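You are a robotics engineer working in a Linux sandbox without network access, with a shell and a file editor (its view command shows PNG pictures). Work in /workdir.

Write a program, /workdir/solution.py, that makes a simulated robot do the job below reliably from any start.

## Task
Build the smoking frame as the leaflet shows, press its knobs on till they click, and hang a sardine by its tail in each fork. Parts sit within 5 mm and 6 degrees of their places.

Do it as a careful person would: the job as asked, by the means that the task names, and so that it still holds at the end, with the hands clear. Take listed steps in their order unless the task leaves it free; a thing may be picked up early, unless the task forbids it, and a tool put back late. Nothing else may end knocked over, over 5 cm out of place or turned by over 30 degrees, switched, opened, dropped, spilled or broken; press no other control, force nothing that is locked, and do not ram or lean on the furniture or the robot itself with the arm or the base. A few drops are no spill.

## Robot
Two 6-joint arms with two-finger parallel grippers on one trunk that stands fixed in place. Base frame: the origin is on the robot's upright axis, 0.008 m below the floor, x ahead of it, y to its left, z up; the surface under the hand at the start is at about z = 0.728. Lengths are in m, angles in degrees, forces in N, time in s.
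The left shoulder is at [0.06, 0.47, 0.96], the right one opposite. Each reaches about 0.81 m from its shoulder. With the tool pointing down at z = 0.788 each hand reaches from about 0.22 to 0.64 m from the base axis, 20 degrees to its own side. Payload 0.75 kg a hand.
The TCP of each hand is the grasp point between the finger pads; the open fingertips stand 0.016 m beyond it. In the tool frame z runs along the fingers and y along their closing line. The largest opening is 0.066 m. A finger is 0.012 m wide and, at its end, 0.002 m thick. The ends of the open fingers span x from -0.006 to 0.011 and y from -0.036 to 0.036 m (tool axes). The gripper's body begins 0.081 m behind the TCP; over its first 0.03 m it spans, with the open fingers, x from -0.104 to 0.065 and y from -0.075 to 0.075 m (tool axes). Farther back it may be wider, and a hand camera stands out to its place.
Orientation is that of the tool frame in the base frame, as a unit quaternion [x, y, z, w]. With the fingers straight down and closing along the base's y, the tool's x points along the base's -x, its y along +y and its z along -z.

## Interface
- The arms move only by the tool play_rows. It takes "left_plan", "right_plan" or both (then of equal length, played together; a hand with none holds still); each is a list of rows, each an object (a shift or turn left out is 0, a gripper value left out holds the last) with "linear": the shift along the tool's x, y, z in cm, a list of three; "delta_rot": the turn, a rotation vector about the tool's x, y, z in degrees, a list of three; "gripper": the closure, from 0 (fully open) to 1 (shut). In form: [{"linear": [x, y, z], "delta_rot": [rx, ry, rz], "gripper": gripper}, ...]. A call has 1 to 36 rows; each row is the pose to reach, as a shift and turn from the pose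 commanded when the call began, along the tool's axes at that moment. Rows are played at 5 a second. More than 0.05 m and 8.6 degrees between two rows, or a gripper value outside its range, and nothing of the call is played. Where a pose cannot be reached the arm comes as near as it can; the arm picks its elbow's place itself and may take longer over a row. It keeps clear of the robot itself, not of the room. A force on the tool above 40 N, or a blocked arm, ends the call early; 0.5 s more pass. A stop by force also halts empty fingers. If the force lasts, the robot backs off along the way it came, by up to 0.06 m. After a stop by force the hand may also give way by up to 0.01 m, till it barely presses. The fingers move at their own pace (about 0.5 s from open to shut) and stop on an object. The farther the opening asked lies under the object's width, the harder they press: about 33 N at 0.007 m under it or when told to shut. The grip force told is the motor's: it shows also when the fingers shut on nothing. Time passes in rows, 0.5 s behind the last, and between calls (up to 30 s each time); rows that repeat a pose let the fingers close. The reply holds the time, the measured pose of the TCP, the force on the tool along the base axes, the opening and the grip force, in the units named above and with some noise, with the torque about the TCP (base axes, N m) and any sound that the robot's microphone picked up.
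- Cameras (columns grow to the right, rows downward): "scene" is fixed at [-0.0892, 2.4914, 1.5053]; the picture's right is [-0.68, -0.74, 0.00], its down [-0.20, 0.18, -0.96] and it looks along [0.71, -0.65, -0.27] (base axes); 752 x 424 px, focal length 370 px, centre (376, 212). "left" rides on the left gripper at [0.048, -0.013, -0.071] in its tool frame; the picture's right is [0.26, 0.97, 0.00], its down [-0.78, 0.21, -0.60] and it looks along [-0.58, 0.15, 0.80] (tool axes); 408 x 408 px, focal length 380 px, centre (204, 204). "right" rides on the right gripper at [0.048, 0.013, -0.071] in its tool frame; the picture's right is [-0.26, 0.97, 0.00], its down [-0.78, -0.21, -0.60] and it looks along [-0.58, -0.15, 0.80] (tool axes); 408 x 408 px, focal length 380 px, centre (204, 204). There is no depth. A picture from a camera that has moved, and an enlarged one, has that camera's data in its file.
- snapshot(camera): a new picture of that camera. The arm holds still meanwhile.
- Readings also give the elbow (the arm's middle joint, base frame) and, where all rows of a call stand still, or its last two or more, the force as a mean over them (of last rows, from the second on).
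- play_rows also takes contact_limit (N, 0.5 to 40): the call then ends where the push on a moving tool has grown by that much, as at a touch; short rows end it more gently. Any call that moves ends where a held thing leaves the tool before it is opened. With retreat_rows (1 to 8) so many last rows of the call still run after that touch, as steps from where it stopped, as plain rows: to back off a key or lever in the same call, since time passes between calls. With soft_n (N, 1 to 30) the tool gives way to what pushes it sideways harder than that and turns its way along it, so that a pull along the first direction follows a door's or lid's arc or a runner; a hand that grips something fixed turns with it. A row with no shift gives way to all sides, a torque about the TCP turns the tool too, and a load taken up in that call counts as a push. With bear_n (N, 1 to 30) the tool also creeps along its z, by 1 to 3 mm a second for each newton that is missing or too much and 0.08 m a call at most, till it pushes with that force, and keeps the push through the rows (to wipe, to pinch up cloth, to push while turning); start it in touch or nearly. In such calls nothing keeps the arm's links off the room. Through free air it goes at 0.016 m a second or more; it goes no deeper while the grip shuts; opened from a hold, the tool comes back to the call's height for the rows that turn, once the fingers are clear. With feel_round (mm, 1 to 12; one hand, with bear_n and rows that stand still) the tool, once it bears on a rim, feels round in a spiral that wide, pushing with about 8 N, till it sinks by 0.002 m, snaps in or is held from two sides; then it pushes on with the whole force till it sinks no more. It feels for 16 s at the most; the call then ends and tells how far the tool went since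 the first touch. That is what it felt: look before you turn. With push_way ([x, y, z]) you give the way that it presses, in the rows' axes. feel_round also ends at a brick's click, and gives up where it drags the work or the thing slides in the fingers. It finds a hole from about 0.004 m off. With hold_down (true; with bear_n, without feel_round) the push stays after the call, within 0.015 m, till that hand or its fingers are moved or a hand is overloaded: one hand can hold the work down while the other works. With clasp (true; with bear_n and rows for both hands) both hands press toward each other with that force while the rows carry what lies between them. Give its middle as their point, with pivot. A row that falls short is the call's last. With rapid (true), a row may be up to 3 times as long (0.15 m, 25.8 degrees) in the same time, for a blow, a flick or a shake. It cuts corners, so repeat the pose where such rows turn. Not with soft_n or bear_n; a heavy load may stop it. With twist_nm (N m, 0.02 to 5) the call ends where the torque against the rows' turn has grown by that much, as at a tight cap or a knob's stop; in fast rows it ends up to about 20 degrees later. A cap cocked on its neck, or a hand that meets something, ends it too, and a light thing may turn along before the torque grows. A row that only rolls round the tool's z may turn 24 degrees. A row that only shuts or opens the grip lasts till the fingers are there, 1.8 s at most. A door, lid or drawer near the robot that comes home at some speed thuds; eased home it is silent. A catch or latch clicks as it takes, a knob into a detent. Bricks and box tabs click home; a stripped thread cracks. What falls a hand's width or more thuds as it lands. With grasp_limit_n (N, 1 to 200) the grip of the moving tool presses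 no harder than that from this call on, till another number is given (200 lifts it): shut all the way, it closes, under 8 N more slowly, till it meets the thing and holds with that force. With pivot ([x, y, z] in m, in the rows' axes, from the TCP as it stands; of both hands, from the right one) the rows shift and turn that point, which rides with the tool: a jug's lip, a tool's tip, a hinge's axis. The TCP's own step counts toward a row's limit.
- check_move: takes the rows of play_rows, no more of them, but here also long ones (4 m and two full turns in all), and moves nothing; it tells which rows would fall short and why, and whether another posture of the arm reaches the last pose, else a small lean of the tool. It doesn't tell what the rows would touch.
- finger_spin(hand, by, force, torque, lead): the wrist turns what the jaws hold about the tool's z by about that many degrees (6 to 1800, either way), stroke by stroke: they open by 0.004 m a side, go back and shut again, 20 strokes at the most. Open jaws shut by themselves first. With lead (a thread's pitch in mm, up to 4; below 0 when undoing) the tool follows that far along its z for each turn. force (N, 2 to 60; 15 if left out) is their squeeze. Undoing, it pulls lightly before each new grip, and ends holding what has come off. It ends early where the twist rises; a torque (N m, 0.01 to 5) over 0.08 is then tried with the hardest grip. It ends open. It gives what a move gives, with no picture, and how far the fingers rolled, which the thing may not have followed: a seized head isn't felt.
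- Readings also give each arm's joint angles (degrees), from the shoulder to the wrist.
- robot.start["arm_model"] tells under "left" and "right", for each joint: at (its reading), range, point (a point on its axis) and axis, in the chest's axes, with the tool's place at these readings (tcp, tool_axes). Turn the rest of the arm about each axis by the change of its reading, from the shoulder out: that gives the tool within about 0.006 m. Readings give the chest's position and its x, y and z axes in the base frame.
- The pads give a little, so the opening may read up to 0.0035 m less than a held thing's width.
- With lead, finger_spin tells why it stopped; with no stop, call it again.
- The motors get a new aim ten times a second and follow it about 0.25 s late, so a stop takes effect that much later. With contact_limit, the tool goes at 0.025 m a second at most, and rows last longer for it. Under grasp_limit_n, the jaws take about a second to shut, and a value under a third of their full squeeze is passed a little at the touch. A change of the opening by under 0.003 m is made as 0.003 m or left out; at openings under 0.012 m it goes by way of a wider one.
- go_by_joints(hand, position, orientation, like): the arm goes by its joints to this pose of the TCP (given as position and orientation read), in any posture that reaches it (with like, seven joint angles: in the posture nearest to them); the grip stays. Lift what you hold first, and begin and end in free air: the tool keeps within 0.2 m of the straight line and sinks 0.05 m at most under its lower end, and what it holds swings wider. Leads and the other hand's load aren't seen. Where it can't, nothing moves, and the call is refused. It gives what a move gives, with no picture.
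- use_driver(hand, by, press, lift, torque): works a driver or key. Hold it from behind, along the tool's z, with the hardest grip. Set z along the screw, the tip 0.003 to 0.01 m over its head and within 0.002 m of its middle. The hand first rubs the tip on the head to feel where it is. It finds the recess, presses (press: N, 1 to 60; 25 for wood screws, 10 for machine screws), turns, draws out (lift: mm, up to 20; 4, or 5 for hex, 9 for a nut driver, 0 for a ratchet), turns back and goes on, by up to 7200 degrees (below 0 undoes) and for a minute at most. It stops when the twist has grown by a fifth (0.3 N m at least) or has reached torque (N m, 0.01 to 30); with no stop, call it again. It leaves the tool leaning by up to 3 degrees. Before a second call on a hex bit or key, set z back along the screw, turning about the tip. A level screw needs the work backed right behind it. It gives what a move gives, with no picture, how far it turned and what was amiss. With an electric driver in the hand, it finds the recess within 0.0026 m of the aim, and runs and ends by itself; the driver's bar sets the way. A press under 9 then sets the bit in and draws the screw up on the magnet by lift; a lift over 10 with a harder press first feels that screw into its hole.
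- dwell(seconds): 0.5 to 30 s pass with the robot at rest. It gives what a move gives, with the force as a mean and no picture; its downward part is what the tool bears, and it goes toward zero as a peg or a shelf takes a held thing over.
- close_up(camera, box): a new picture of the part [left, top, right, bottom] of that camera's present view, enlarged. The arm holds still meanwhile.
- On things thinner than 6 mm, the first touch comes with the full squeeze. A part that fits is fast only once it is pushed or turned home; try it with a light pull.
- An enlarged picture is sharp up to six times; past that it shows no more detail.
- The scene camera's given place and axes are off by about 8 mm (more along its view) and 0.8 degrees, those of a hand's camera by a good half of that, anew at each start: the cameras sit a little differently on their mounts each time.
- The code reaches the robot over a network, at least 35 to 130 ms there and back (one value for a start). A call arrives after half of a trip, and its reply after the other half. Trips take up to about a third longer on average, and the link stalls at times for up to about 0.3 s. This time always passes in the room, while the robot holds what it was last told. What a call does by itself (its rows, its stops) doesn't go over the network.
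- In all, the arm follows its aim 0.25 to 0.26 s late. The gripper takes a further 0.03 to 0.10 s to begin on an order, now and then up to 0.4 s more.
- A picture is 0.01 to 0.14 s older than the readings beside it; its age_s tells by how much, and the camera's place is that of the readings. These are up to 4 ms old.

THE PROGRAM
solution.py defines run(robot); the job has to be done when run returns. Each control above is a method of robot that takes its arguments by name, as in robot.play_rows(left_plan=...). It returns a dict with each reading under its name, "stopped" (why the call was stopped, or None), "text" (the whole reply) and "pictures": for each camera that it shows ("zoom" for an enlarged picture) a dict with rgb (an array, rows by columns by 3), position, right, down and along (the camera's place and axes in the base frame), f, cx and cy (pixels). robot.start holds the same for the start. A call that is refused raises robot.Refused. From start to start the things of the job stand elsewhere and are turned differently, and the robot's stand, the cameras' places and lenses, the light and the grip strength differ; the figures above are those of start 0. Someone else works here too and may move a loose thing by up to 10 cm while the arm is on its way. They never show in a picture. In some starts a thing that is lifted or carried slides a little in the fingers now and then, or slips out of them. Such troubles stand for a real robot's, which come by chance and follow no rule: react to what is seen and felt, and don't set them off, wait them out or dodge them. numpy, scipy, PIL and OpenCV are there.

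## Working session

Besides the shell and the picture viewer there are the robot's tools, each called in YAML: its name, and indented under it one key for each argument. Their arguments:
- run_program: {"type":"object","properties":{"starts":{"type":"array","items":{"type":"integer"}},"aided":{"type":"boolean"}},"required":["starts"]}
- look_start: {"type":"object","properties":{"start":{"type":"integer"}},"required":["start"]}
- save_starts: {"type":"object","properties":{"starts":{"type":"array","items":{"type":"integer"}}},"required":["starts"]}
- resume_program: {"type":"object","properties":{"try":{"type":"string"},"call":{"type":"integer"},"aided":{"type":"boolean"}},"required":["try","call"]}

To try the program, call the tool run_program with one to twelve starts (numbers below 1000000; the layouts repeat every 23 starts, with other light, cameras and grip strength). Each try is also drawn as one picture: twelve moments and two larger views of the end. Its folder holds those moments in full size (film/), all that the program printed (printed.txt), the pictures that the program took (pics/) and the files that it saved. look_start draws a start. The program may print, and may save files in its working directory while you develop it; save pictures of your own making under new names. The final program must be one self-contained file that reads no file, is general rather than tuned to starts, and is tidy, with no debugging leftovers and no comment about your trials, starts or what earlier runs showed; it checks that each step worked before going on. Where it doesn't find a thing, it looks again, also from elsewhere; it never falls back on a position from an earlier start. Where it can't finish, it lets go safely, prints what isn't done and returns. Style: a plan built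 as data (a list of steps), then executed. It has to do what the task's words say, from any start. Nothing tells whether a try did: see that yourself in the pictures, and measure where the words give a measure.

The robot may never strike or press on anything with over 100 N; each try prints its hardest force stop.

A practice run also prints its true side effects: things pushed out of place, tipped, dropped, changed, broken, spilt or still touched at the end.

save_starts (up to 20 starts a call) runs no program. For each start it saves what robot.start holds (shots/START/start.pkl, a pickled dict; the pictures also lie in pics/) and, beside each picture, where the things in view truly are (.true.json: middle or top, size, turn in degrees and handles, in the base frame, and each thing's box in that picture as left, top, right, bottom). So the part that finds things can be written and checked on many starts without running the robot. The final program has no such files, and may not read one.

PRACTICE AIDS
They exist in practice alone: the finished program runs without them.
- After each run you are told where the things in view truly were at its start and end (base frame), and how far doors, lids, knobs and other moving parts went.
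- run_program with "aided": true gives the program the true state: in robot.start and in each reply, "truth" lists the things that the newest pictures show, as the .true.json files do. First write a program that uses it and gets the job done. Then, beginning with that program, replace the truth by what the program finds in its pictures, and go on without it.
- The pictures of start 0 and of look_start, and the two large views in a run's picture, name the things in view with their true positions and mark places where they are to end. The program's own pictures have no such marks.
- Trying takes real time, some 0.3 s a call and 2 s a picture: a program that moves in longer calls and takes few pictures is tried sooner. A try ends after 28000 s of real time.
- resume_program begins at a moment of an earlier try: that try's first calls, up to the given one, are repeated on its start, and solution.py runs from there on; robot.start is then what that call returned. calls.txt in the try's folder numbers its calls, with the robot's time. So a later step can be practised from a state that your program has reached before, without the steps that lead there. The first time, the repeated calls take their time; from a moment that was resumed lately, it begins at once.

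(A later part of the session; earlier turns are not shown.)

```bash
cd /workdir && cat src/c_parts.py src/d_arm.py
```

```text
# ---------------------------------------------------------------------------
# The kinds of things and the ways to grip them, in millimetres
# ---------------------------------------------------------------------------

SOCKET_X, SOCKET_Y, SOCKET_TOP, PLATE_TOP = 190.0, 32.0, 36.6, 7.0
SEAT_X, SEAT_Y = 86.0, -10.5
POST_LENGTH, COLLAR, BAR_HEIGHT, KNOB_HEIGHT, TROUGH_HEIGHT = 235.0, 210.0, 8.0, 31.0, 24.0
FORKS = (-145, -87, -29, 29, 87, 145)
NECK = 63.4
GIRTH = [(-93.5, 2), (-88, 6.7), (-78, 11.3), (-62, 15.1), (-44, 17.3), (-26, 17.7), (-8, 17.1),
         (12, 14.8), (32, 10.9), (48, 7.2), (NECK, 3.4)]
SPINS = [spin(EZ, a) for a in range(0, 360, 20)]
FLANKS = [np.eye(4), spin(EX, 180)]
CORNERS = ((1, 1), (-1, 1), (-1, -1), (1, -1))


def rounded(half_x, half_y, radius, z):
    return [(x * (half_x - radius) + radius * math.cos(a), y * (half_y - radius) + radius * math.sin(a), z)
            for k, (x, y) in enumerate(CORNERS) for a in (k + np.linspace(0, 1, 5)) * math.pi / 2]


def base_shape():
    """Origin under the plate's middle; x runs along it and the sockets stand on the +y side."""
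    s = Shape()
    s.box((-209.4, -54.4, 0), (209.4, 54.4, PLATE_TOP))
    s.path([(x * 209.4, y * 54.4, PLATE_TOP) for x, y in CORNERS], closed=True)
    for side in (1, -1):
        s.turned([(11, PLATE_TOP), (11, SOCKET_TOP), (7.4, SOCKET_TOP)], range(3), at=(side * SOCKET_X, SOCKET_Y))
        rim = [[(side * SEAT_X + x * half_x, SEAT_Y + y * half_y, PLATE_TOP + rise) for x, y in CORNERS]
               for half_x, half_y, rise in ((82, 29.2, 0), (83.8, 30.8, 6), (83.8, 30.8, 0))]
        for loop in rim:
            s.path(loop, closed=True)
        for k in range(4):
            s.solid([loop[j] for loop in rim for j in (k - 1, k)])
    return s


def post_shape():
    """Origin under the foot; z runs up to the pin."""
    s = Shape()
    s.turned([(4.9, 0), (6, 1.7), (6, COLLAR - 4), (10, COLLAR - 4), (10, COLLAR), (4, COLLAR),
              (4, POST_LENGTH - 4.4), (1.6, POST_LENGTH)], rings=(0, 3, 4, 7))
    return s


def knob_shape():
    """Origin under the hole; z runs up to the head."""
    s = Shape()
    s.turned([(12, 0), (12, 18), (14, 21), (14, 27), (10, KNOB_HEIGHT)], rings=(0, 2, 3, 4))
    return s


def trough_shape():
    """Origin under its middle; x runs along it."""
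    s = Shape()
    s.path(rounded(80, 27, 6, TROUGH_HEIGHT), closed=True)
    s.path(rounded(78.8, 25.8, 5, TROUGH_HEIGHT), closed=True)
    s.solid(rounded(80, 27, 6, TROUGH_HEIGHT)[::2] + rounded(78, 25, 6, 0)[::2])
    return s


def bar_shape():
    """Origin under the middle of the line through the eyes; the forks point to -y."""
    s = Shape()
    s.box((-181, -8, 0), (181, 8, BAR_HEIGHT))
    for y, z in itertools.product((-8, 8), (0, BAR_HEIGHT)):
        s.path([(-181, y, z), (181, y, z)])
    for x in (-SOCKET_X, SOCKET_X):
        s.turned([(4.4, 0), (12, 0), (12, BAR_HEIGHT), (4.4, BAR_HEIGHT)], range(4), at=(x, 0))
    for x, side in itertools.product(FORKS, (1, -1)):
        s.cone((x + side * 7.4, -8, 4.5), (x + side * 7.4, -44, 8.3), 1.8, 1.8)
        s.cone((x + side * 7.4, -44, 8.3), (x + side * 12.8, -55, 9.6), 1.8, 1.8)
    return s


def sardine_shape():
    """Origin in its middle; x runs to the tail and z through its flanks."""
    s = Shape()
    for (a, radius_a), (b, radius_b) in zip(GIRTH, GIRTH[1:]):
        s.cone((a, 0, 0), (b, 0, 0), radius_a, radius_b, flat=0.53)
    s.path([(NECK, 3.4, 0), (93.5, 17.3, 0), (80, 0, 0), (93.5, -17.3, 0), (NECK, -3.4, 0)])
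    for side in (1, -1):
        s.solid([(x, side * y, z) for x, y in ((NECK, -3.4), (NECK, 3.4), (93.5, 17.3), (80, 0)) for z in (-0.1, 0.1)])
    return s


def slab_shape(half_x, half_y, height):
    s = Shape()
    s.path([(x * half_x, y * half_y, height) for x, y in CORNERS], closed=True)
    return s


def finger_shape(side):
    """One finger in the tool's frame, with the gripper shut."""
    s = Shape()
    tip = np.array([(8.2, 1.5, 16), (8.2, 0, 16), (-1.9, 0, 16), (-1.9, 1.5, 16)]) * (1, side, 1)
    waist = np.array([(17.5, 24, -33), (17.5, 5, -33), (-19.8, 5, -33), (-19.8, 24, -33)]) * (1, side, 1)
    root = np.array([(x, y, z) for x in (29, -30) for y in (7.5, 28) for z in (-50, -66)]) * (1, side, 1)
    s.solid([tip, waist])
    s.solid(np.vstack([waist, root]))
    s.path([(tip[0] + waist[0]) / 2, tip[0], tip[1], tip[2], waist[2]])
    return s


def hand_shape():
    """The gripper without its fingers, in the tool's frame."""
    s = Shape()
    for low, high in (((-33, -76, -118), (30, 76, -81)), ((-22, -62, -81), (20, 62, -62)),
                      ((-104, -26, -150), (-55, 26, -84)), ((25, -28, -100), (66, 28, -66)),
                      ((-58, -40, -230), (40, 40, -118))):
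        s.box(low, high)
    return s


Grip = collections.namedtuple("Grip", "tool width opening cost")


def grips(point, way, across, width, depth, leans, room=10, cost=0.0):
    """Grips on a point from a way that leans about the closing line; the tips pass it by depth."""
    return [Grip(pose(vec(*point) * MM, axes_zy(rot(across * lean * DEG) @ way, across * flip))
                 @ pose(vec(-2.5, 0, depth - 16) * MM),
                 width * MM, min(width + 2 * room, 66) * MM, cost + (lean / 45) ** 2)
            for lean in leans for flip in (1, -1)]


def both_ways(*values):
    return sorted({sign * value for value in values for sign in (1, -1)})


def post_grips():
    return [grip for T in SPINS for z, cost in ((120, 0), (145, 1), (90, 1.5))
            for grip in grips((0, 0, z), -T[:3, 0], T[:3, 1], 12, 7, both_ways(0, 15, 30, 42), room=7, cost=cost)]


def knob_grips():
    return [grip for T in SPINS[:9] for z, leans in ((24, (0, 15, 30, 40, 50, 70, 90)), (19, (125,)))
            for grip in grips((0, 0, z), -EZ, T[:3, 1], 28, 10, both_ways(*leans), room=8)]


def trough_grips():
    return [grip for x in both_ways(0, 20, 40)
            for grip in grips((x, 0, 18), -EZ, EY, 54, 6, both_ways(0, 15, 30, 40, 48), cost=(x / 20) ** 2)]


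def bar_grips():
    """Across the bar's middle, or across the two prongs of a fork next to it."""
    found = grips((0, 0, 4), -EZ, EY, 16, 5, both_ways(0, 15, 30, 40), room=7)
    for x, (y, z) in itertools.product(FORKS[2:4], ((-19, 5.6), (-33, 7.1))):
        found += grips((x, y, z), -EZ, EX, 18.4, 6, both_ways(0, 15, 30, 42, 54), room=6, cost=(y / 20) ** 2)
    return found


def sardine_grips():
    return [grip for way in (EZ, -EZ) for x, cost in ((-20, 0), (-35, 0.5), (0, 1))
            for grip in grips((x, 0, 0), way, EY, 2 * np.interp(x, *zip(*GIRTH)), 5.5,
                              both_ways(0, 10, 20, 30, 42, 52), room=7, cost=cost)]


def base_handles():
    """A socket, or the rim of a seat."""
    return ([grip for x, T in itertools.product(both_ways(SOCKET_X), SPINS[:9])
             for grip in grips((x, SOCKET_Y, 27), -EZ, T[:3, 1], 22, 8, both_ways(0, 20, 35, 50))]
            + [grip for x, y in itertools.product(both_ways(40, 80, 120, 150), both_ways(30.3))
               for grip in grips((x, SEAT_Y + y, 14), -EZ, EY, 1, 3, both_ways(30, 48), cost=2)])


def post_handles():
    """Just above the socket."""
    return [grip for T in SPINS for grip in grips((0, 0, 50), -T[:3, 0], T[:3, 1], 12, 7, (-30, -42), room=8)]


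def trough_handles():
    """Across an end, or by an end's wall."""
    return [grip for side in (1, -1) for grip in grips((side * 68, 0, 18), -EZ, EY, 54, 6, both_ways(30, 42, 52))
            + grips((side * 79.4, 0, 21), -EZ, EX, 1.2, 6, both_ways(20, 32, 42))]


def sardine_handles():
    """By the head or the tail's root, also from aslant, with the lower finger just above the table."""
    found = []
    for turn, roll, x in itertools.product(FLANKS, both_ways(0, 12, 24, 33, 41), (-80, 50)):
        T = turn @ spin(EX, roll)
        for grip in grips(apply(turn, (x, 0, -2)), -T[:3, 2], T[:3, 1], 2 * np.interp(x, *zip(*GIRTH)), 4,
                          both_ways(0, 15, 30, 42, 52), room=6, cost=(roll / 15) ** 2):
            tips = apply(inv(turn) @ grip.tool, list(itertools.product((-2 * MM, 8 * MM), both_ways(grip.opening / 2 + MM), [16 * MM])))
            found.append(grip._replace(tool=shifted(grip.tool, turn[:3, 2] * max(0, -7.6 * MM - tips[:, 2].min()))))
    return found


def knob_presses():
    """The shut fingers with their lowest corner a little above the head."""
    return [Grip(offset(z=KNOB_HEIGHT + 6) @ T @ spin(EY, 180 + lean) @ offset(5 * np.sign(lean) - 3.1, 0, -16), 0, 0, (lean / 35) ** 2)
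            for T in SPINS for lean in both_ways(0, 15, 30, 45, 58)]


def beads(a, b, radius):
    """Balls along a line."""
    return [(*p, radius) for p in np.linspace(a, b, 2 + int(norm(vec(*a) - b) / max(1.5 * radius, 12)))]


class Kind:
    """Boxes cover a thing as an obstacle and balls as a load; squeeze is the grip it bears (N).

    Rests are the poses in which it lies on a flat top, and sway is how far it may be turned out of
    them (degrees). Turns leave it as it was. Handles are grips by which it is drawn over the table.
    """

    def __init__(self, name, shape, boxes, balls=(), grips=(), squeeze=200,
                 rests=(np.eye(4),), sway=(0.5, 0.5, 3), turns=(np.eye(4),), handles=()):
        self.name, self.shape, self.boxes, self.grips, self.squeeze = name, shape, boxes, grips, squeeze
        self.rests, self.sway, self.turns, self.handles = rests, sway, turns, handles
        self.balls = np.array(balls, float).reshape(-1, 4) * MM


BASE = Kind("base", base_shape(),
            [((-210, -55, 0), (210, 55, PLATE_TOP))]
            + [((x - 11, SOCKET_Y - 11, 0), (x + 11, SOCKET_Y + 11, SOCKET_TOP)) for x in both_ways(SOCKET_X)],
            [(x, y, PLATE_TOP, 0) for x in (-210, 210) for y in (-55, 55)] + [(0, 0, PLATE_TOP, 0)]
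            + [(x, SOCKET_Y, SOCKET_TOP - 11, 11) for x in both_ways(SOCKET_X)], handles=base_handles())
POST = Kind("post", post_shape(),
            [((-6, -6, 0), (6, 6, POST_LENGTH)), ((-10, -10, COLLAR - 4), (10, 10, COLLAR))],
            beads((0, 0, 6), (0, 0, POST_LENGTH - 6), 6) + [(0, 0, COLLAR - 2, 10)], post_grips(),
            rests=[offset(-POST_LENGTH / 2, 0, 8) @ spin(EY, 90)], sway=(2, 2, 0), turns=SPINS, handles=post_handles())
TROUGH = Kind("trough", trough_shape(), [((-80, -27, 0), (80, 27, TROUGH_HEIGHT))],
              beads((-69, -16, 12), (69, -16, 12), 13) + beads((-69, 16, 12), (69, 16, 12), 13), trough_grips(),
              sway=(2, 1, 3), turns=SPINS[::9], handles=trough_handles())
BAR = Kind("fork bar", bar_shape(),
           [((-202, -12, 0), (202, 12, BAR_HEIGHT))] + [((x - 14, -56, 2), (x + 14, 0, 11)) for x in FORKS],
           beads((-194, 0, 5), (194, 0, 5), 8) + [(x + d, -50, 8, 6) for x in FORKS for d in (-10, 10)], bar_grips(),
           sway=(5, 1, 2))
KNOB = Kind("knob", knob_shape(), [((-14, -14, 0), (14, 14, KNOB_HEIGHT))],
            [(0, 0, 12, 14), (0, 0, 20, 15)], knob_grips(),
            rests=[np.eye(4), offset(-15, 0, 12) @ spin(EY, 84.6), offset(z=KNOB_HEIGHT) @ spin(EY, 180)],
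            sway=(3, 1, 0), turns=SPINS)
SARDINE = Kind("sardine", sardine_shape(),
               [((-94, -18, -9), (20, 18, 9)), ((20, -14, -7), (70, 14, 7)), ((70, -18, -2), (94, 18, 2))],
               [(x, y, 0, 9) for x in range(-60, 21, 20) for y in (-8, 8)] + [(-82, 0, 0, 9), (40, 0, 0, 8)]
               + [(NECK, 0, 0, 4), (91, -15, 0, 3), (91, 15, 0, 3)], sardine_grips(), squeeze=6.5,
               rests=[offset(z=9.4)], sway=(16, 4, 3), turns=FLANKS, handles=sardine_handles())
CRADLE = Kind("cradle", slab_shape(80, 22, 4),
              [((-80, -22, 0), (80, 22, 4))] + [((x - 8, -15, 0), (x + 8, 15, 18)) for x in (-66, 66)],
              beads((-76, 0, 2), (76, 0, 2), 2))
REST = Kind("bar rest", Shape(), [((-124, -8, 0), (124, 8, 5))] + [((x - 9, -18, 0), (x + 9, 18, 14)) for x in (-115, 115)])
BOARD = Kind("board", slab_shape(102.5, 97.5, 10), [((-103, -98, 0), (103, 98, 10))],
             [(x, y, 5, 5) for x in both_ways(0, 45, 90) for y in both_ways(0, 43, 86)])
LEAFLET = Kind("leaflet", Shape(), [((-215, -100, 0), (215, 100, 270))])

HAND = hand_shape()
FINGERS = {side: finger_shape(side) for side in (1, -1)}
FINGER_INSIDE = [(6.8, 0.3, 14.5), (-1, 0, 14.5), (3, 0, 14.5), (-4.5, 1.2, 4), (-10, 2.7, -11), (10, 4.5, 6), (13, 11.5, -9)]
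FINGER_OUTSIDE = [(7.5, -1, 18), (-2.8, -1, 17), (3, -1, 17.5), (-7.8, 0.5, 4), (-13.3, 2, -11), (12, 7.5, 6), (15, 14.5, -9)]


class Thing:
    def __init__(self, kind, where):
        self.kind, self.pose = kind, where
        self.grip, self.members = None, [self]

    def blocks(self):
        return [block(self.pose, low, high) for low, high in self.kind.boxes]

    def balls(self, where=None):
        balls = self.kind.balls
        return np.column_stack([apply(self.pose if where is None else where, balls[:, :3]), balls[:, 3]])

    def load(self):
        return self.balls(inv(self.grip.tool))

    def around(self, x, y, z, radius):
        """Points that span a ball about one of the thing's points, in millimetres."""
        return self.point(x, y, z) + np.vstack([np.eye(3), -np.eye(3)]) * radius * MM

    def extent(self, margin=15):
        """Points that span the whole thing."""
        corners = np.array(self.kind.boxes, float).reshape(-1, 3)
        return apply(self.pose, np.array(list(itertools.product(*zip(corners.min(0) - margin, corners.max(0) + margin)))) * MM)

    def covers(self, point):
        """Whether a point lies over the thing's first box."""
        low, high = vec(*self.kind.boxes[0])[:, :2] * MM
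        local = apply(inv(self.pose), point)[:2]
        return np.all((low < local) & (local < high))

    def point(self, x, y, z):
        return apply(self.pose, vec(x, y, z) * MM)

    @property
    def middle(self):
        return self.balls()[:, :3].mean(0)


# ---------------------------------------------------------------------------
# One arm: its readings, its calibration and moves that allow for soft joints
# ---------------------------------------------------------------------------

class Trouble(Exception):
    """A step did not work; it may be tried again."""


class Stopped(Trouble):
    """A move ended early."""


class Lost(Trouble):
    """A thing is not where it was expected."""

    def __init__(self, thing):
        super().__init__(f"the {thing.kind.name} is not to be seen where it was expected")
        self.thing = thing


class Arm:
    """Poses and postures here are true ones; only the rows sent are in the motors' terms."""

    OPEN = 0.066
    STIFFNESS = vec(43, 265, 227, 78, 37, 10)   # of each joint, N m a radian
    # The arm's unknown errors, each with the size to be expected of it.
    DOUBT = np.r_[
        [4 * MM] * 3, [0.5 * DEG] * 3,        # 0: the camera's shift and turn on its mount
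        vec(2, 1.5, 1.5, 4, 3, 4) * DEG,      # 6: the joints' offsets
        vec(0.05, 0.05, 0.2, 0.2) * DEG,      # 12: how the four loaded joints give under a torque
        [4 * MM] * 3, [0.4 * DEG] * 2,        # 16: the shoulder's shift and lean
< truncated lines 325-361 >
... * DEG] * 3, [0.03 * DEG] * 6]
        self.motors = q + np.linalg.lstsq(np.vstack([J, np.eye(6)]) * weight[:, None], miss * weight, rcond=None)[0]
        self.width = reply[self.side + "_width"]
        self.force = vec(*reply[self.side + "_wrist_force"])

    def weight(self, q):
        """The torque of the arm's own weight about each joint."""
        T, points, axes = self.nominal.chain(q)
        torque = np.zeros(6)
        for mass, centre, joints in ((0.8, (points[1] + points[2]) / 2, 2), (0.75, (points[2] + points[3]) / 2, 3),
                                     (0.8, apply(T, (-0.01, 0, -0.11)), 6)):
            lever = centre - points[:joints]
            torque[:joints] += 9.81 * mass * (lever[:, 0] * axes[:joints, 1] - lever[:, 1] * axes[:joints, 0])
        return torque

    def band(self, q):
        """How far each joint's aim has to be from it to move it down and up, against weight and friction."""
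        torque = self.weight(q)
        sag = torque * vec(0, 0.16, 0.17, 0.7, 0.38, 0)
        friction = np.abs(torque) * 0.07 + vec(0.29, 0.21, 0.22, 0.1, 0.08, 0.27)
        return np.array([-sag - friction, -sag + friction]) * DEG + self.band_shift

    def feel_band(self, before, aims):
        """Shift the bands by how far the joints fell short of where these aims should have dragged them."""
        low, high = self.band(self.motors)
        expected = before
        for aim in aims:
            expected = np.clip(expected, aim - high, aim - low)
        short = np.clip(expected - self.motors, -0.6 * DEG, 0.6 * DEG)
        upward = aims[-1] - self.motors > (low + high) / 2
        self.band_shift += short * np.where([~upward, upward], 0.3, 0.2)
        middle = self.band_shift.mean(0)
        self.band_shift = middle + np.clip(self.band_shift - middle, -0.1 * (high - low), 0.1 * (high - low))

    def misreading(self, motors, errors):
        return errors[6:12] + np.r_[0, errors[12:16], 0] * self.weight(motors)

    def steady(self, q):
        """Whether the arm's weight takes up the play of its shoulder."""
        return self.weight(q)[1] > 2.0

    def body(self, errors):
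        return self.nominal.altered(errors[16:19], errors[19:21], errors[21:24])

    def learn(self, errors):
        self.errors, self.kin = errors, self.body(errors)

    def mount(self, errors=None):
        errors = self.errors if errors is None else errors
        return pose(self.stated_mount[:3, 3] + errors[:3], rot(errors[3:6]) @ self.stated_mount[:3, :3])

    def camera(self, motors, errors):
        return self.body(errors).forward(motors + self.misreading(motors, errors)) @ self.mount(errors)

    @property
    def q(self):
        return self.motors + self.misreading(self.motors, self.errors)

    @property
    def tool(self):
        return self.kin.forward(self.q)

    # -- pictures

    def finger_place(self, side, width, errors=None):
        return inv(self.mount(errors)) @ pose((0, side * width / 2, 0))

    def develop(self, data):
        """The picture, whose stated place also tells the joint angles more finely than the readings."""
        picture = Picture(data, None)
        finer = self.nominal.nearest(self.stated_camera(data) @ inv(self.stated_mount), self.motors, -4 * DEG)
        if finer is not None and np.abs(finer - self.motors).max() < 3 * DEG:
            self.motors = finer
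        picture.arm, picture.motors, picture.width = self, self.motors, self.width
        return self.register(picture)

    def register(self, picture):
        """Give a picture its camera's pose and the fingers' places by the present calibration."""
        picture.camera, picture.opening = self.camera(picture.motors, self.errors), None
        picture.screens = [(FINGERS[side], self.finger_place(side, picture.width), 1.2 * MM) for side in FINGERS]
        return picture

    def snapshot(self):
        return self.develop(self.call("snapshot", camera=self.side)["pictures"][self.side])

    def close_up(self, points, border=6):
        """An enlarged picture of the part of the view in which the points show."""
        pixels = self.lens.pixels(apply(inv(self.tool @ self.mount()), points))
        low, high = pixels.min(0) - border, pixels.max(0) + border
        full = self.lens.size.min()
        side = max((high - low).max(), full / 6)
        if side > 0.8 * full:
            return self.snapshot()
        corner = np.clip((low + high - side) / 2, 0, self.lens.size - side).astype(int)
        box = corner.tolist() + (corner + int(side)).tolist()
        return self.develop(self.call("close_up", camera=self.side, box=box)["pictures"]["zoom"])

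    # -- moves

    def send(self, aims, grip=None, free=True, **options):
        """Play the motors' aims as rows, in free air or not; returns why they were stopped, if they were."""
        before, forward = self.motors, self.nominal.forward
        aims = [aim for a, b in zip([self.aim] + aims, aims)
                for aim in np.linspace(a, b, 2 + int(max(vec(*gap(forward(a), forward(b))) / (0.047, 8.2 * DEG))))[1:]]
        for first in range(0, len(aims), 36):
            part = aims[first:first + 36]
            rows = []
            for aim in part:
                step = inv(self.command) @ forward(aim)
                rows.append({"linear": (step[:3, 3] * 100).tolist(), "delta_rot": (rotvec(step) / DEG).tolist()})
                if grip is not None:
                    rows[-1]["gripper"] = float(np.clip(1 - grip / self.OPEN, 0, 1))
            try:
                reply = self.call("play_rows", **{self.side + "_plan": rows}, **options)
            except self.robot.Refused as refusal:
                raise Trouble(f"a move was refused: {refusal}") from refusal
            self.read(reply)
            stopped = reply["stopped"] or ("out of reach" if "out of reach" in reply["text"] else None)
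            self.track([self.aim] + part, stopped)
            if stopped:
                return stopped
        if free:
            self.feel_band(before, aims)
        return None

    def track(self, aims, stopped):
        """Keep count of the commanded pose, from which the next rows are measured."""
        measured = self.nominal.forward(self.motors)
        self.aim = aims[-1]
        if stopped and "row's line" in stopped:
            line = [a + t * (b - a) for a, b in zip(aims, aims[1:]) for t in np.linspace(0, 1, 8)]
            self.aim = min(line, key=lambda aim: gap(self.nominal.forward(aim), measured)[0])
        elif stopped:
            self.aim = self.motors
        self.command = self.nominal.forward(self.aim)
        self.command_known = self.command_known and self.aim is aims[-1]

    def by_joints(self, aim):
        """In free air, command an aim absolutely; this also gets through the straight wrist."""
        T = self.nominal.forward(aim)
        try:
            reply = self.call("go_by_joints", hand=self.side, position=T[:3, 3].tolist(), like=np.insert(aim / DEG, 2, 0).tolist(),
                              orientation=Rotation.from_matrix(T[:3, :3]).as_quat().tolist())
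        except self.robot.Refused:
            return self.send(list(np.linspace(self.aim, aim, 8)[1:]))
        self.read(reply)
        self.command_known = True
        self.track([self.aim, aim], reply["stopped"])
        return reply["stopped"]

    def go(self, postures, grip=None):
        """Go through postures in free air."""
        pace = (0.025, 5 * DEG) if self.held else ()
        for bent, run in itertools.groupby(filled([self.q] + postures), lambda q: abs(q[4]) > 12 * DEG):
            run = list(run)
            for leg in [run] if bent else np.array_split(run, 1 + len(run) // 20):
                stopped = self.follow(leg, *pace, grip=grip) if bent else self.by_joints(self.aim_for(leg[-1]))
                if stopped:
                    raise Stopped(stopped)
        if np.abs(self.q - postures[-1]).max() > 8 * DEG:
            raise Stopped("the arm came to another posture")
        if not self.command_known:
            self.by_joints(self.aim)

    def aim_for(self, q, lead=0):
        """The aim that brings the arm to a posture, with each joint moving down (-1), up (1) or neither."""
        motors = q - self.misreading(q - self.misreading(q, self.errors), self.errors)
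        low, high = self.band(motors)
        return motors + low + (high - low) * (1 + lead) / 2

    def lead(self):
        low, high = self.band(self.motors)
        return np.clip(2 * (self.aim - self.motors - low) / (high - low) - 1, -1, 1)

    def follow(self, postures, step=0.035, turn=7 * DEG, grip=None, **options):
        """Go through the postures, easing in and out, with sag and friction allowed for."""
        dense = filled([self.q] + list(postures))
        poses = [self.kin.forward(q) for q in dense]
        rows = np.cumsum([0] + [max(vec(*gap(a, b)) / (step, turn)) + 1e-9 for a, b in zip(poses, poses[1:])])
        count = math.ceil(rows[-1]) + 2
        pace = np.minimum(1, np.minimum(np.arange(count) + 1, count - np.arange(count)) / 3)
        marks = np.r_[0, np.cumsum(pace)] / pace.sum() * rows[-1]
        path = np.column_stack([np.interp(marks, rows, dense[:, j]) for j in range(6)])
        lead, aims = self.lead(), []
        for before, q in zip(path, path[1:]):
            lead = np.clip(lead + np.clip((q - before) / (0.06 * DEG), -1.2, 1.2), -1, 1)
            aims.append(self.aim_for(q, lead))
        return self.send(aims + aims[-1:] * 2, grip, **options)

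    def straight(self, poses, like=None):
        """The postures along straight lines through the poses, or None where they jump or end."""
        q = self.q if like is None else like
        postures = []
        for A, B in zip([self.kin.forward(q)] + list(poses), poses):
            count = math.ceil(max(vec(*gap(A, B)) / (0.008, 3 * DEG)) + 1e-6)
            for k in range(count):
                following = self.kin.nearest(between(A, B, (k + 1) / count), q, -DEG)
                if following is None or np.abs(following - q).max() > 25 * DEG:
                    return None
                q = following
                postures.append(q)
        return postures

    def line(self, *poses, step=0.008, turn=3 * DEG, grip=None, free=True):
        postures = self.straight(poses)
        if postures is None:
            raise Trouble("a straight move is out of reach")
        stopped = self.follow(postures, step, turn, grip, free=free)
        if stopped:
            raise Stopped(stopped)

    def deviation(self, goal, point):
        """How far a point of the tool and the tool's turn are from a goal, and how the joints change that."""
        tool, J = self.tool, self.kin.jacobian(self.q)
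        J[:3] += np.cross(J[3:].T, tool[:3, :3] @ point).T
        return np.r_[apply(goal, point) - apply(tool, point), rotvec(goal[:3, :3] @ tool[:3, :3].T)], J

    def settle(self, goal, slack=(1, 1, 2), twist_slack=(1, 1, 1), point=(0, 0, 0), frame=np.eye(3), tries=7):
        """Nudge single joints till the tool's point is at its goal within slack (mm, degrees)."""
        scale = 1 / np.r_[vec(*slack) * MM, vec(*twist_slack) * DEG]
        to_frame = np.kron(np.eye(2), frame.T) * scale[:, None]
        scatter = vec(0.06, 0.1, 0.14, 0.15, 0.17, 0.14) * DEG
        for attempt in range(tries + 1):
            miss, J = (to_frame @ part for part in self.deviation(goal, point))
            if np.abs(miss).max() <= 1 or attempt == tries:
                break
            choices = []
            for used in map(np.array, list(itertools.product((0, 1), repeat=6))[1:]):
                move = np.linalg.solve((J * used).T @ (J * used) + np.eye(6) / (4 * DEG) ** 2, (J * used).T @ miss)
                choices.append((np.sum((J @ move - miss) ** 2) + np.sum((J * scatter * used) ** 2), move))
            move = min(choices, key=lambda choice: choice[0])[1]
            move = move / max(1, np.abs(move).max() / (2 * DEG))
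            lead = np.where(np.abs(move) > 0.02 * DEG, np.sign(move), np.clip(self.lead(), -0.4, 0.4))
            stopped = self.send([self.aim_for(self.q + move, lead)] * 3)
            if stopped:
                raise Stopped(stopped)
        return np.abs(miss).max()

    def press(self, goal, point, most):
        """Push down with a point of the tool, harder and harder but without straying from the goal.

        Returns the force at which something clicked, or None.
        """
        aims, clicked = [self.aim], None
        self.hear("snap", "click")
        for force in range(3, most + 1, 3):
            miss, J = self.deviation(goal, point)
            print('   press', force, (miss / np.repeat((MM, DEG), 3)).round(1), self.force)  # DEBUG
            if norm(miss[:2]) > 7 * MM or miss[2] > 12 * MM or norm(self.force) > 35:
                break
            correction = np.linalg.lstsq(J, miss * (1.2, 1.2, 0, 0.7, 0.7, 0.7), rcond=0.01)[0]
            aims.append(aims[-1] + correction - 3 * J[2] / self.STIFFNESS)
            if self.send([(aims[-2] + aims[-1]) / 2] + aims[-1:] * 2, free=False):
                return None
            if self.hear("snap", "click"):
                clicked = force
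                break
        self.send(aims[::-1], free=False)
        return clicked

    def hear(self, *sounds):
        """Whether one of these sounds was heard since it was last asked for."""
        return sum(self.sounds.pop(sound, 0) for sound in sounds) > 0

    def haul(self, poses):
        """Draw something along these poses, pulling as much harder as it drags, and ease off at the end."""
        strain = np.zeros(6)
        for T in poses + poses[-1:]:
            q = self.kin.nearest(T, self.q, -DEG)
            if q is None or self.send(list(np.linspace(self.aim, self.aim_for(q) + strain, 6)[[1, 2, 3, 4, 5, 5]]), free=False):
                break
            strain += vec(1.5, 0.8, 0.8, 0.5, 0.5, 0.5) * (q - self.q)
            strain /= max(1, norm(strain * self.STIFFNESS) / 8, np.abs(strain).max() / (6 * DEG))
            print('   haul', ((T - self.tool)[:3, 3] / MM).round(1), (strain * self.STIFFNESS).round(2), self.force, self.width)  # DEBUG
        self.send(list(np.linspace(self.aim, self.aim_for(self.q), 10)[1:]), free=False)

    def withdraw(self):
        """Go back into free air by the way that was noted for it."""
        way, self.way_out = self.way_out, []
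        if way:
            self.command_known = False
            self.line(*way, free=False)

    def holds(self):
        return 0.5 * self.held.grip.width < self.width < self.held.grip.width + 3 * MM

    def check_hold(self):
        if not self.holds():
            raise Trouble(f"the {self.held.kind.name} is not in the {self.side} hand")

    def open(self, width=OPEN):
        self.send([self.aim] * 4, width, free=False)

    def shut(self, force=200):
        self.send([self.aim] * 6, 0.0, free=False, grasp_limit_n=force)
```

```bash
cd /workdir && sed -n 28,75p src/d_arm.py; cat src/e_room.py
```

```text
    # The arm's unknown errors, each with the size to be expected of it.
    DOUBT = np.r_[
        [4 * MM] * 3, [0.5 * DEG] * 3,        # 0: the camera's shift and turn on its mount
        vec(2, 1.5, 1.5, 4, 3, 4) * DEG,      # 6: the joints' offsets
        vec(0.05, 0.05, 0.2, 0.2) * DEG,      # 12: how the four loaded joints give under a torque
        [4 * MM] * 3, [0.4 * DEG] * 2,        # 16: the shoulder's shift and lean
        [1 * MM] * 3]                         # 21: the links' lengths and sideways offset

    def __init__(self, robot, side):
        start = robot.start
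        model = start["arm_model"][side]
        self.robot, self.side = robot, side
        self.kin = self.nominal = Kinematics(model, vec(*start["chest position"]))
        self.motors = np.array(model["at"])[Kinematics.JOINTS] * DEG
        self.stated_mount = inv(self.nominal.forward(self.motors)) @ self.stated_camera(start["pictures"][side])
        self.errors = np.zeros(len(self.DOUBT))
        self.read(start)
        self.band_shift = np.zeros((2, 6))
        self.aim = self.motors + self.band(self.motors).mean(0)
        self.command = self.nominal.forward(self.aim)
        self.command_known = False
        self.held, self.bound_for, self.way_out = None, [], []
        self.sounds = collections.Counter()
        self.lens = self.develop(start["pictures"][side])

    @staticmethod
    def stated_camera(data):
        u, _, v = np.linalg.svd(np.column_stack([data["right"], data["down"], data["along"]]))
        return pose(data["position"], u @ v)

    def call(self, control, **arguments):
        """Use one of the robot's controls, and take note of what was heard meanwhile."""
        reply = getattr(self.robot, control)(**arguments)
        self.sounds.update(re.findall("[a-z]+", " ".join(re.findall("heard: (.*)", reply["text"]))))
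        return reply

    def read(self, reply):
        """Take the readings over; the tool's pose sharpens the rounded joint angles."""
        q = np.array(reply[self.side + "_joint angles"])[Kinematics.JOINTS] * DEG
        T, J = self.nominal.forward(q), self.nominal.jacobian(q)
        turn = rotvec(Rotation.from_quat(reply[self.side + "_orientation"]).as_matrix() @ T[:3, :3].T)
        miss = np.r_[reply[self.side + "_position"] - T[:3, 3], turn, np.zeros(6)]
        weight = 1 / np.r_[[0.12 * MM] * 3, [0.07 * DEG] * 3, [0.03 * DEG] * 6]
        self.motors = q + np.linalg.lstsq(np.vstack([J, np.eye(6)]) * weight[:, None], miss * weight, rcond=None)[0]
        self.width = reply[self.side + "_width"]
        self.force = vec(*reply[self.side + "_wrist_force"])

    def weight(self, q):


# ---------------------------------------------------------------------------
# The room: what the arms have to keep clear of, and ways through it
# ---------------------------------------------------------------------------

def gripper_balls():
    """Balls (x, y, z, radius, share of the opening) that cover the gripper in the tool's frame."""
    balls = []
    for side in (1, -1):
        for xs, y, z, r in (((-1, 3, 7.4), 0.8, 15, 1.1), ((-1.5, 7), 2.5, 10, 2.1), ((-3, 7), 4.8, 2, 3.5),
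                            ((-6, 8), 7.8, -9, 5.5), ((-9, 8), 12.5, -25, 8.5), ((-15, 12), 16, -42, 11),
                            ((-19, 0, 18), 18, -58, 12), ((-10, 8), 18, -76, 13)):
            balls += [(x, side * y, z, r, side * 500) for x in xs]
    balls += [(x, y, -100, 20, 0) for x in (-15, 12) for y in (-58, -29, 0, 29, 58)]
    balls += [(-84, y, z, 22, 0) for y in (-8, 8) for z in (-105, -130)]
    balls += [(-50, 0, -135, 25, 0), (0, 0, -140, 38, 0), (0, 0, -195, 42, 0), (54, -13, -80, 15, 0), (54, 13, -80, 15, 0)]
    return np.array(balls, float) * MM


def block(T, low, high):
    """An obstacle: a box given by two corners (mm) in the frame T."""
    low, high = vec(*low) * MM, vec(*high) * MM
    return inv(T @ pose((low + high) / 2)), np.abs(high - low) / 2


def distances(blocks, points):
    """How far each point is from the nearest of the blocks; below zero inside one."""
    frames, halves = blocks
    x, y, z = (np.abs(frames[:, k, :3] @ points.T + frames[:, k, 3:]) - halves[:, k, None] for k in range(3))
    outside = np.maximum(x, 0) ** 2 + np.maximum(y, 0) ** 2 + np.maximum(z, 0) ** 2
    return np.sqrt(outside.min(0)) + np.minimum(np.maximum(np.maximum(x, y), z).min(0), 0)


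def bundle(blocks):
    return [np.array(part) for part in zip(*blocks)]


class Room:
    GRIPPER = gripper_balls()
    TRUNK_FRONT, TRUNK_TOP = 0.18, 0.833
    TRUNK = [block(pose((TRUNK_FRONT, 0, TRUNK_TOP)), (-580, -620, -58), (0, 620, 0)),
             block(np.eye(4), (-300, -90, 833), (-90, 90, 1600))]
    CLUTTER = 0.03   # a thing of this height may lie anywhere

    def __init__(self, arms):
        self.arms = arms
        self.table = 0.722
        self.things, self.mat = [], None
        self.unknown = self.unseen(-2000, 2000)
        self.rng = np.random.default_rng(0)

    def unseen(self, right, left, near=0):
        """Obstacles that stand for an unknown part of the table (mm): low things in front and tall ones behind."""
        return [block(pose(self.table * EZ), (max(x, near), right, 0), (2000, left, height)) for x, height in ((0, 80), (590, 280))]

    def all(self, kind):
        return [thing for thing in self.things if thing.kind is kind]

    def other(self, arm):
        return next(a for a in self.arms if a is not arm)

    def holder(self):
        return next((arm for arm in self.arms if arm.held), None)

    def hand_balls(self, tool, width):
        centres = self.GRIPPER[:, :3] + np.outer(self.GRIPPER[:, 4], EY) * width
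        return np.column_stack([apply(tool, centres), self.GRIPPER[:, 3]])

    def balls(self, arm, q, width, load=None):
        tool, points, _ = arm.kin.chain(q)
        links = np.vstack([np.linspace(points[1], points[2], 7)[2:], np.linspace(points[2], points[3], 9)[1:]])
        balls = [self.hand_balls(tool, width), np.column_stack([links, np.full(len(links), 0.042)])]
        if load is not None:
            balls.append(np.column_stack([apply(tool, load[:, :3]), load[:, 3]]))
        return np.vstack(balls)

    def blocks(self, without):
        return bundle(self.TRUNK + self.unknown + [b for t in self.things if t not in without for b in t.blocks()])

    def gauge(self, arm=None, without=(), floor=0.0):
        """A function that tells how much room each of some balls has; with an arm, the other arm counts."""
        blocks = self.blocks(without)
        if arm is not None:
            other = self.other(arm)
            rival = np.vstack([self.balls(other, q, other.width) for q in [other.q] + other.bound_for])

        def room(balls):
            distance = np.minimum(distances(blocks, balls[:, :3]), balls[:, 2] - self.table - floor)
            if arm is not None:
                distance = np.minimum(distance, (cdist(balls[:, :3], rival[:, :3]) - rival[:, 3]).min(1) - 0.02)
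            return distance - balls[:, 3]
        return room


class Route:
    """The search for postures that lead an arm, with what it holds, through free air to a goal."""

    MARGIN = 0.03
    BACKMOST = -45 * DEG                  # how far a shoulder may lean back
    STRAIGHTEST = 40 * DEG                # how far an elbow may stretch
    SWING = vec(1, 1, 1, 0.5, 0.5, 0.4)   # how much each joint moves the hand

    def __init__(self, room, arm, goal):
        self.room, self.arm, self.rng = room, arm, room.rng
        self.gauge = room.gauge(arm, [arm.held], Room.CLUTTER)
        self.load = arm.held.load() if arm.held else np.zeros((0, 4))
        self.start, self.goal = arm.q, goal
        self.ends = [(q, self.clearance(q) - 2 * MM) for q in (self.start, goal)]

    def clearance(self, q):
        balls = self.room.balls(self.arm, q, self.arm.width if self.arm.held else Arm.OPEN, self.load)
        links, load = np.split(balls[len(Room.GRIPPER):], [len(balls) - len(Room.GRIPPER) - len(self.load)])
        return min(self.gauge(balls).min(), cdist(links[:, :3], load[:, :3]).min(initial=1) - 0.05)

    def free(self, a, b):
        """Whether the way between two postures has room; near a tight end, it only has to lead out."""
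        steps = np.linspace(b, a, 2 + int(np.abs((b - a) * self.SWING).max() / DEG))
        return all(self.clearance(q) >= min([self.MARGIN] + [has + 0.04 * np.abs(q - end).max() for end, has in self.ends])
                   for q in [b, *self.rng.permutation(steps[1:])])

    def allows(self, q):
        return (q is not None and self.arm.kin.slack(q) > 5 * DEG and abs(q[4]) > 15 * DEG
                and q[1] > self.BACKMOST and q[2] > self.STRAIGHTEST)

    def escapes(self, q):
        """Postures above and behind this one."""
        T, kin = self.arm.kin.forward(q), self.arm.kin
        inward = unit((kin.shoulder - T[:3, 3]) * (1, 1, 0))
        return [kin.nearest(shifted(T, by * way), q) for by in (0.05, 0.1, 0.2) for way in (EZ, EZ + inward, -T[:3, 2])]

    def find(self):
        """Grow a tree of ways from each end till two meet; None if they don't."""
        if self.free(self.start, self.goal):
            return [self.goal]
        trees = [[self.start]], [[self.goal]]
        first = [q for pair in zip(self.escapes(self.start), self.escapes(self.goal)) for q in pair]
        for k in range(2500):
            tree, facing = trees[k % 2], trees[1 - k % 2]
            q = first[k] if k < len(first) else (
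                tree[self.rng.integers(len(tree))][-1] + self.rng.normal(size=6) * self.rng.uniform(2, 20) * DEG / self.SWING)
            if not self.allows(q):
                continue
            near, far = (min(ways, key=lambda way: norm((way[-1] - q) * self.SWING)) for ways in (tree, facing))
            if self.free(near[-1], q):
                tree.append(near + [q])
                if self.free(far[-1], q):
                    way = near + [q] + far[::-1]
                    return self.shortened(way[::-1] if k % 2 else way)
                if len(tree) > 150:
                    break
        return None

    def shortened(self, way):
        if len(way) == 1:
            return []
        k = next(k for k in range(len(way) - 1, 0, -1) if k == 1 or self.free(way[0], way[k]))
        return [way[k]] + self.shortened(way[k:])
```

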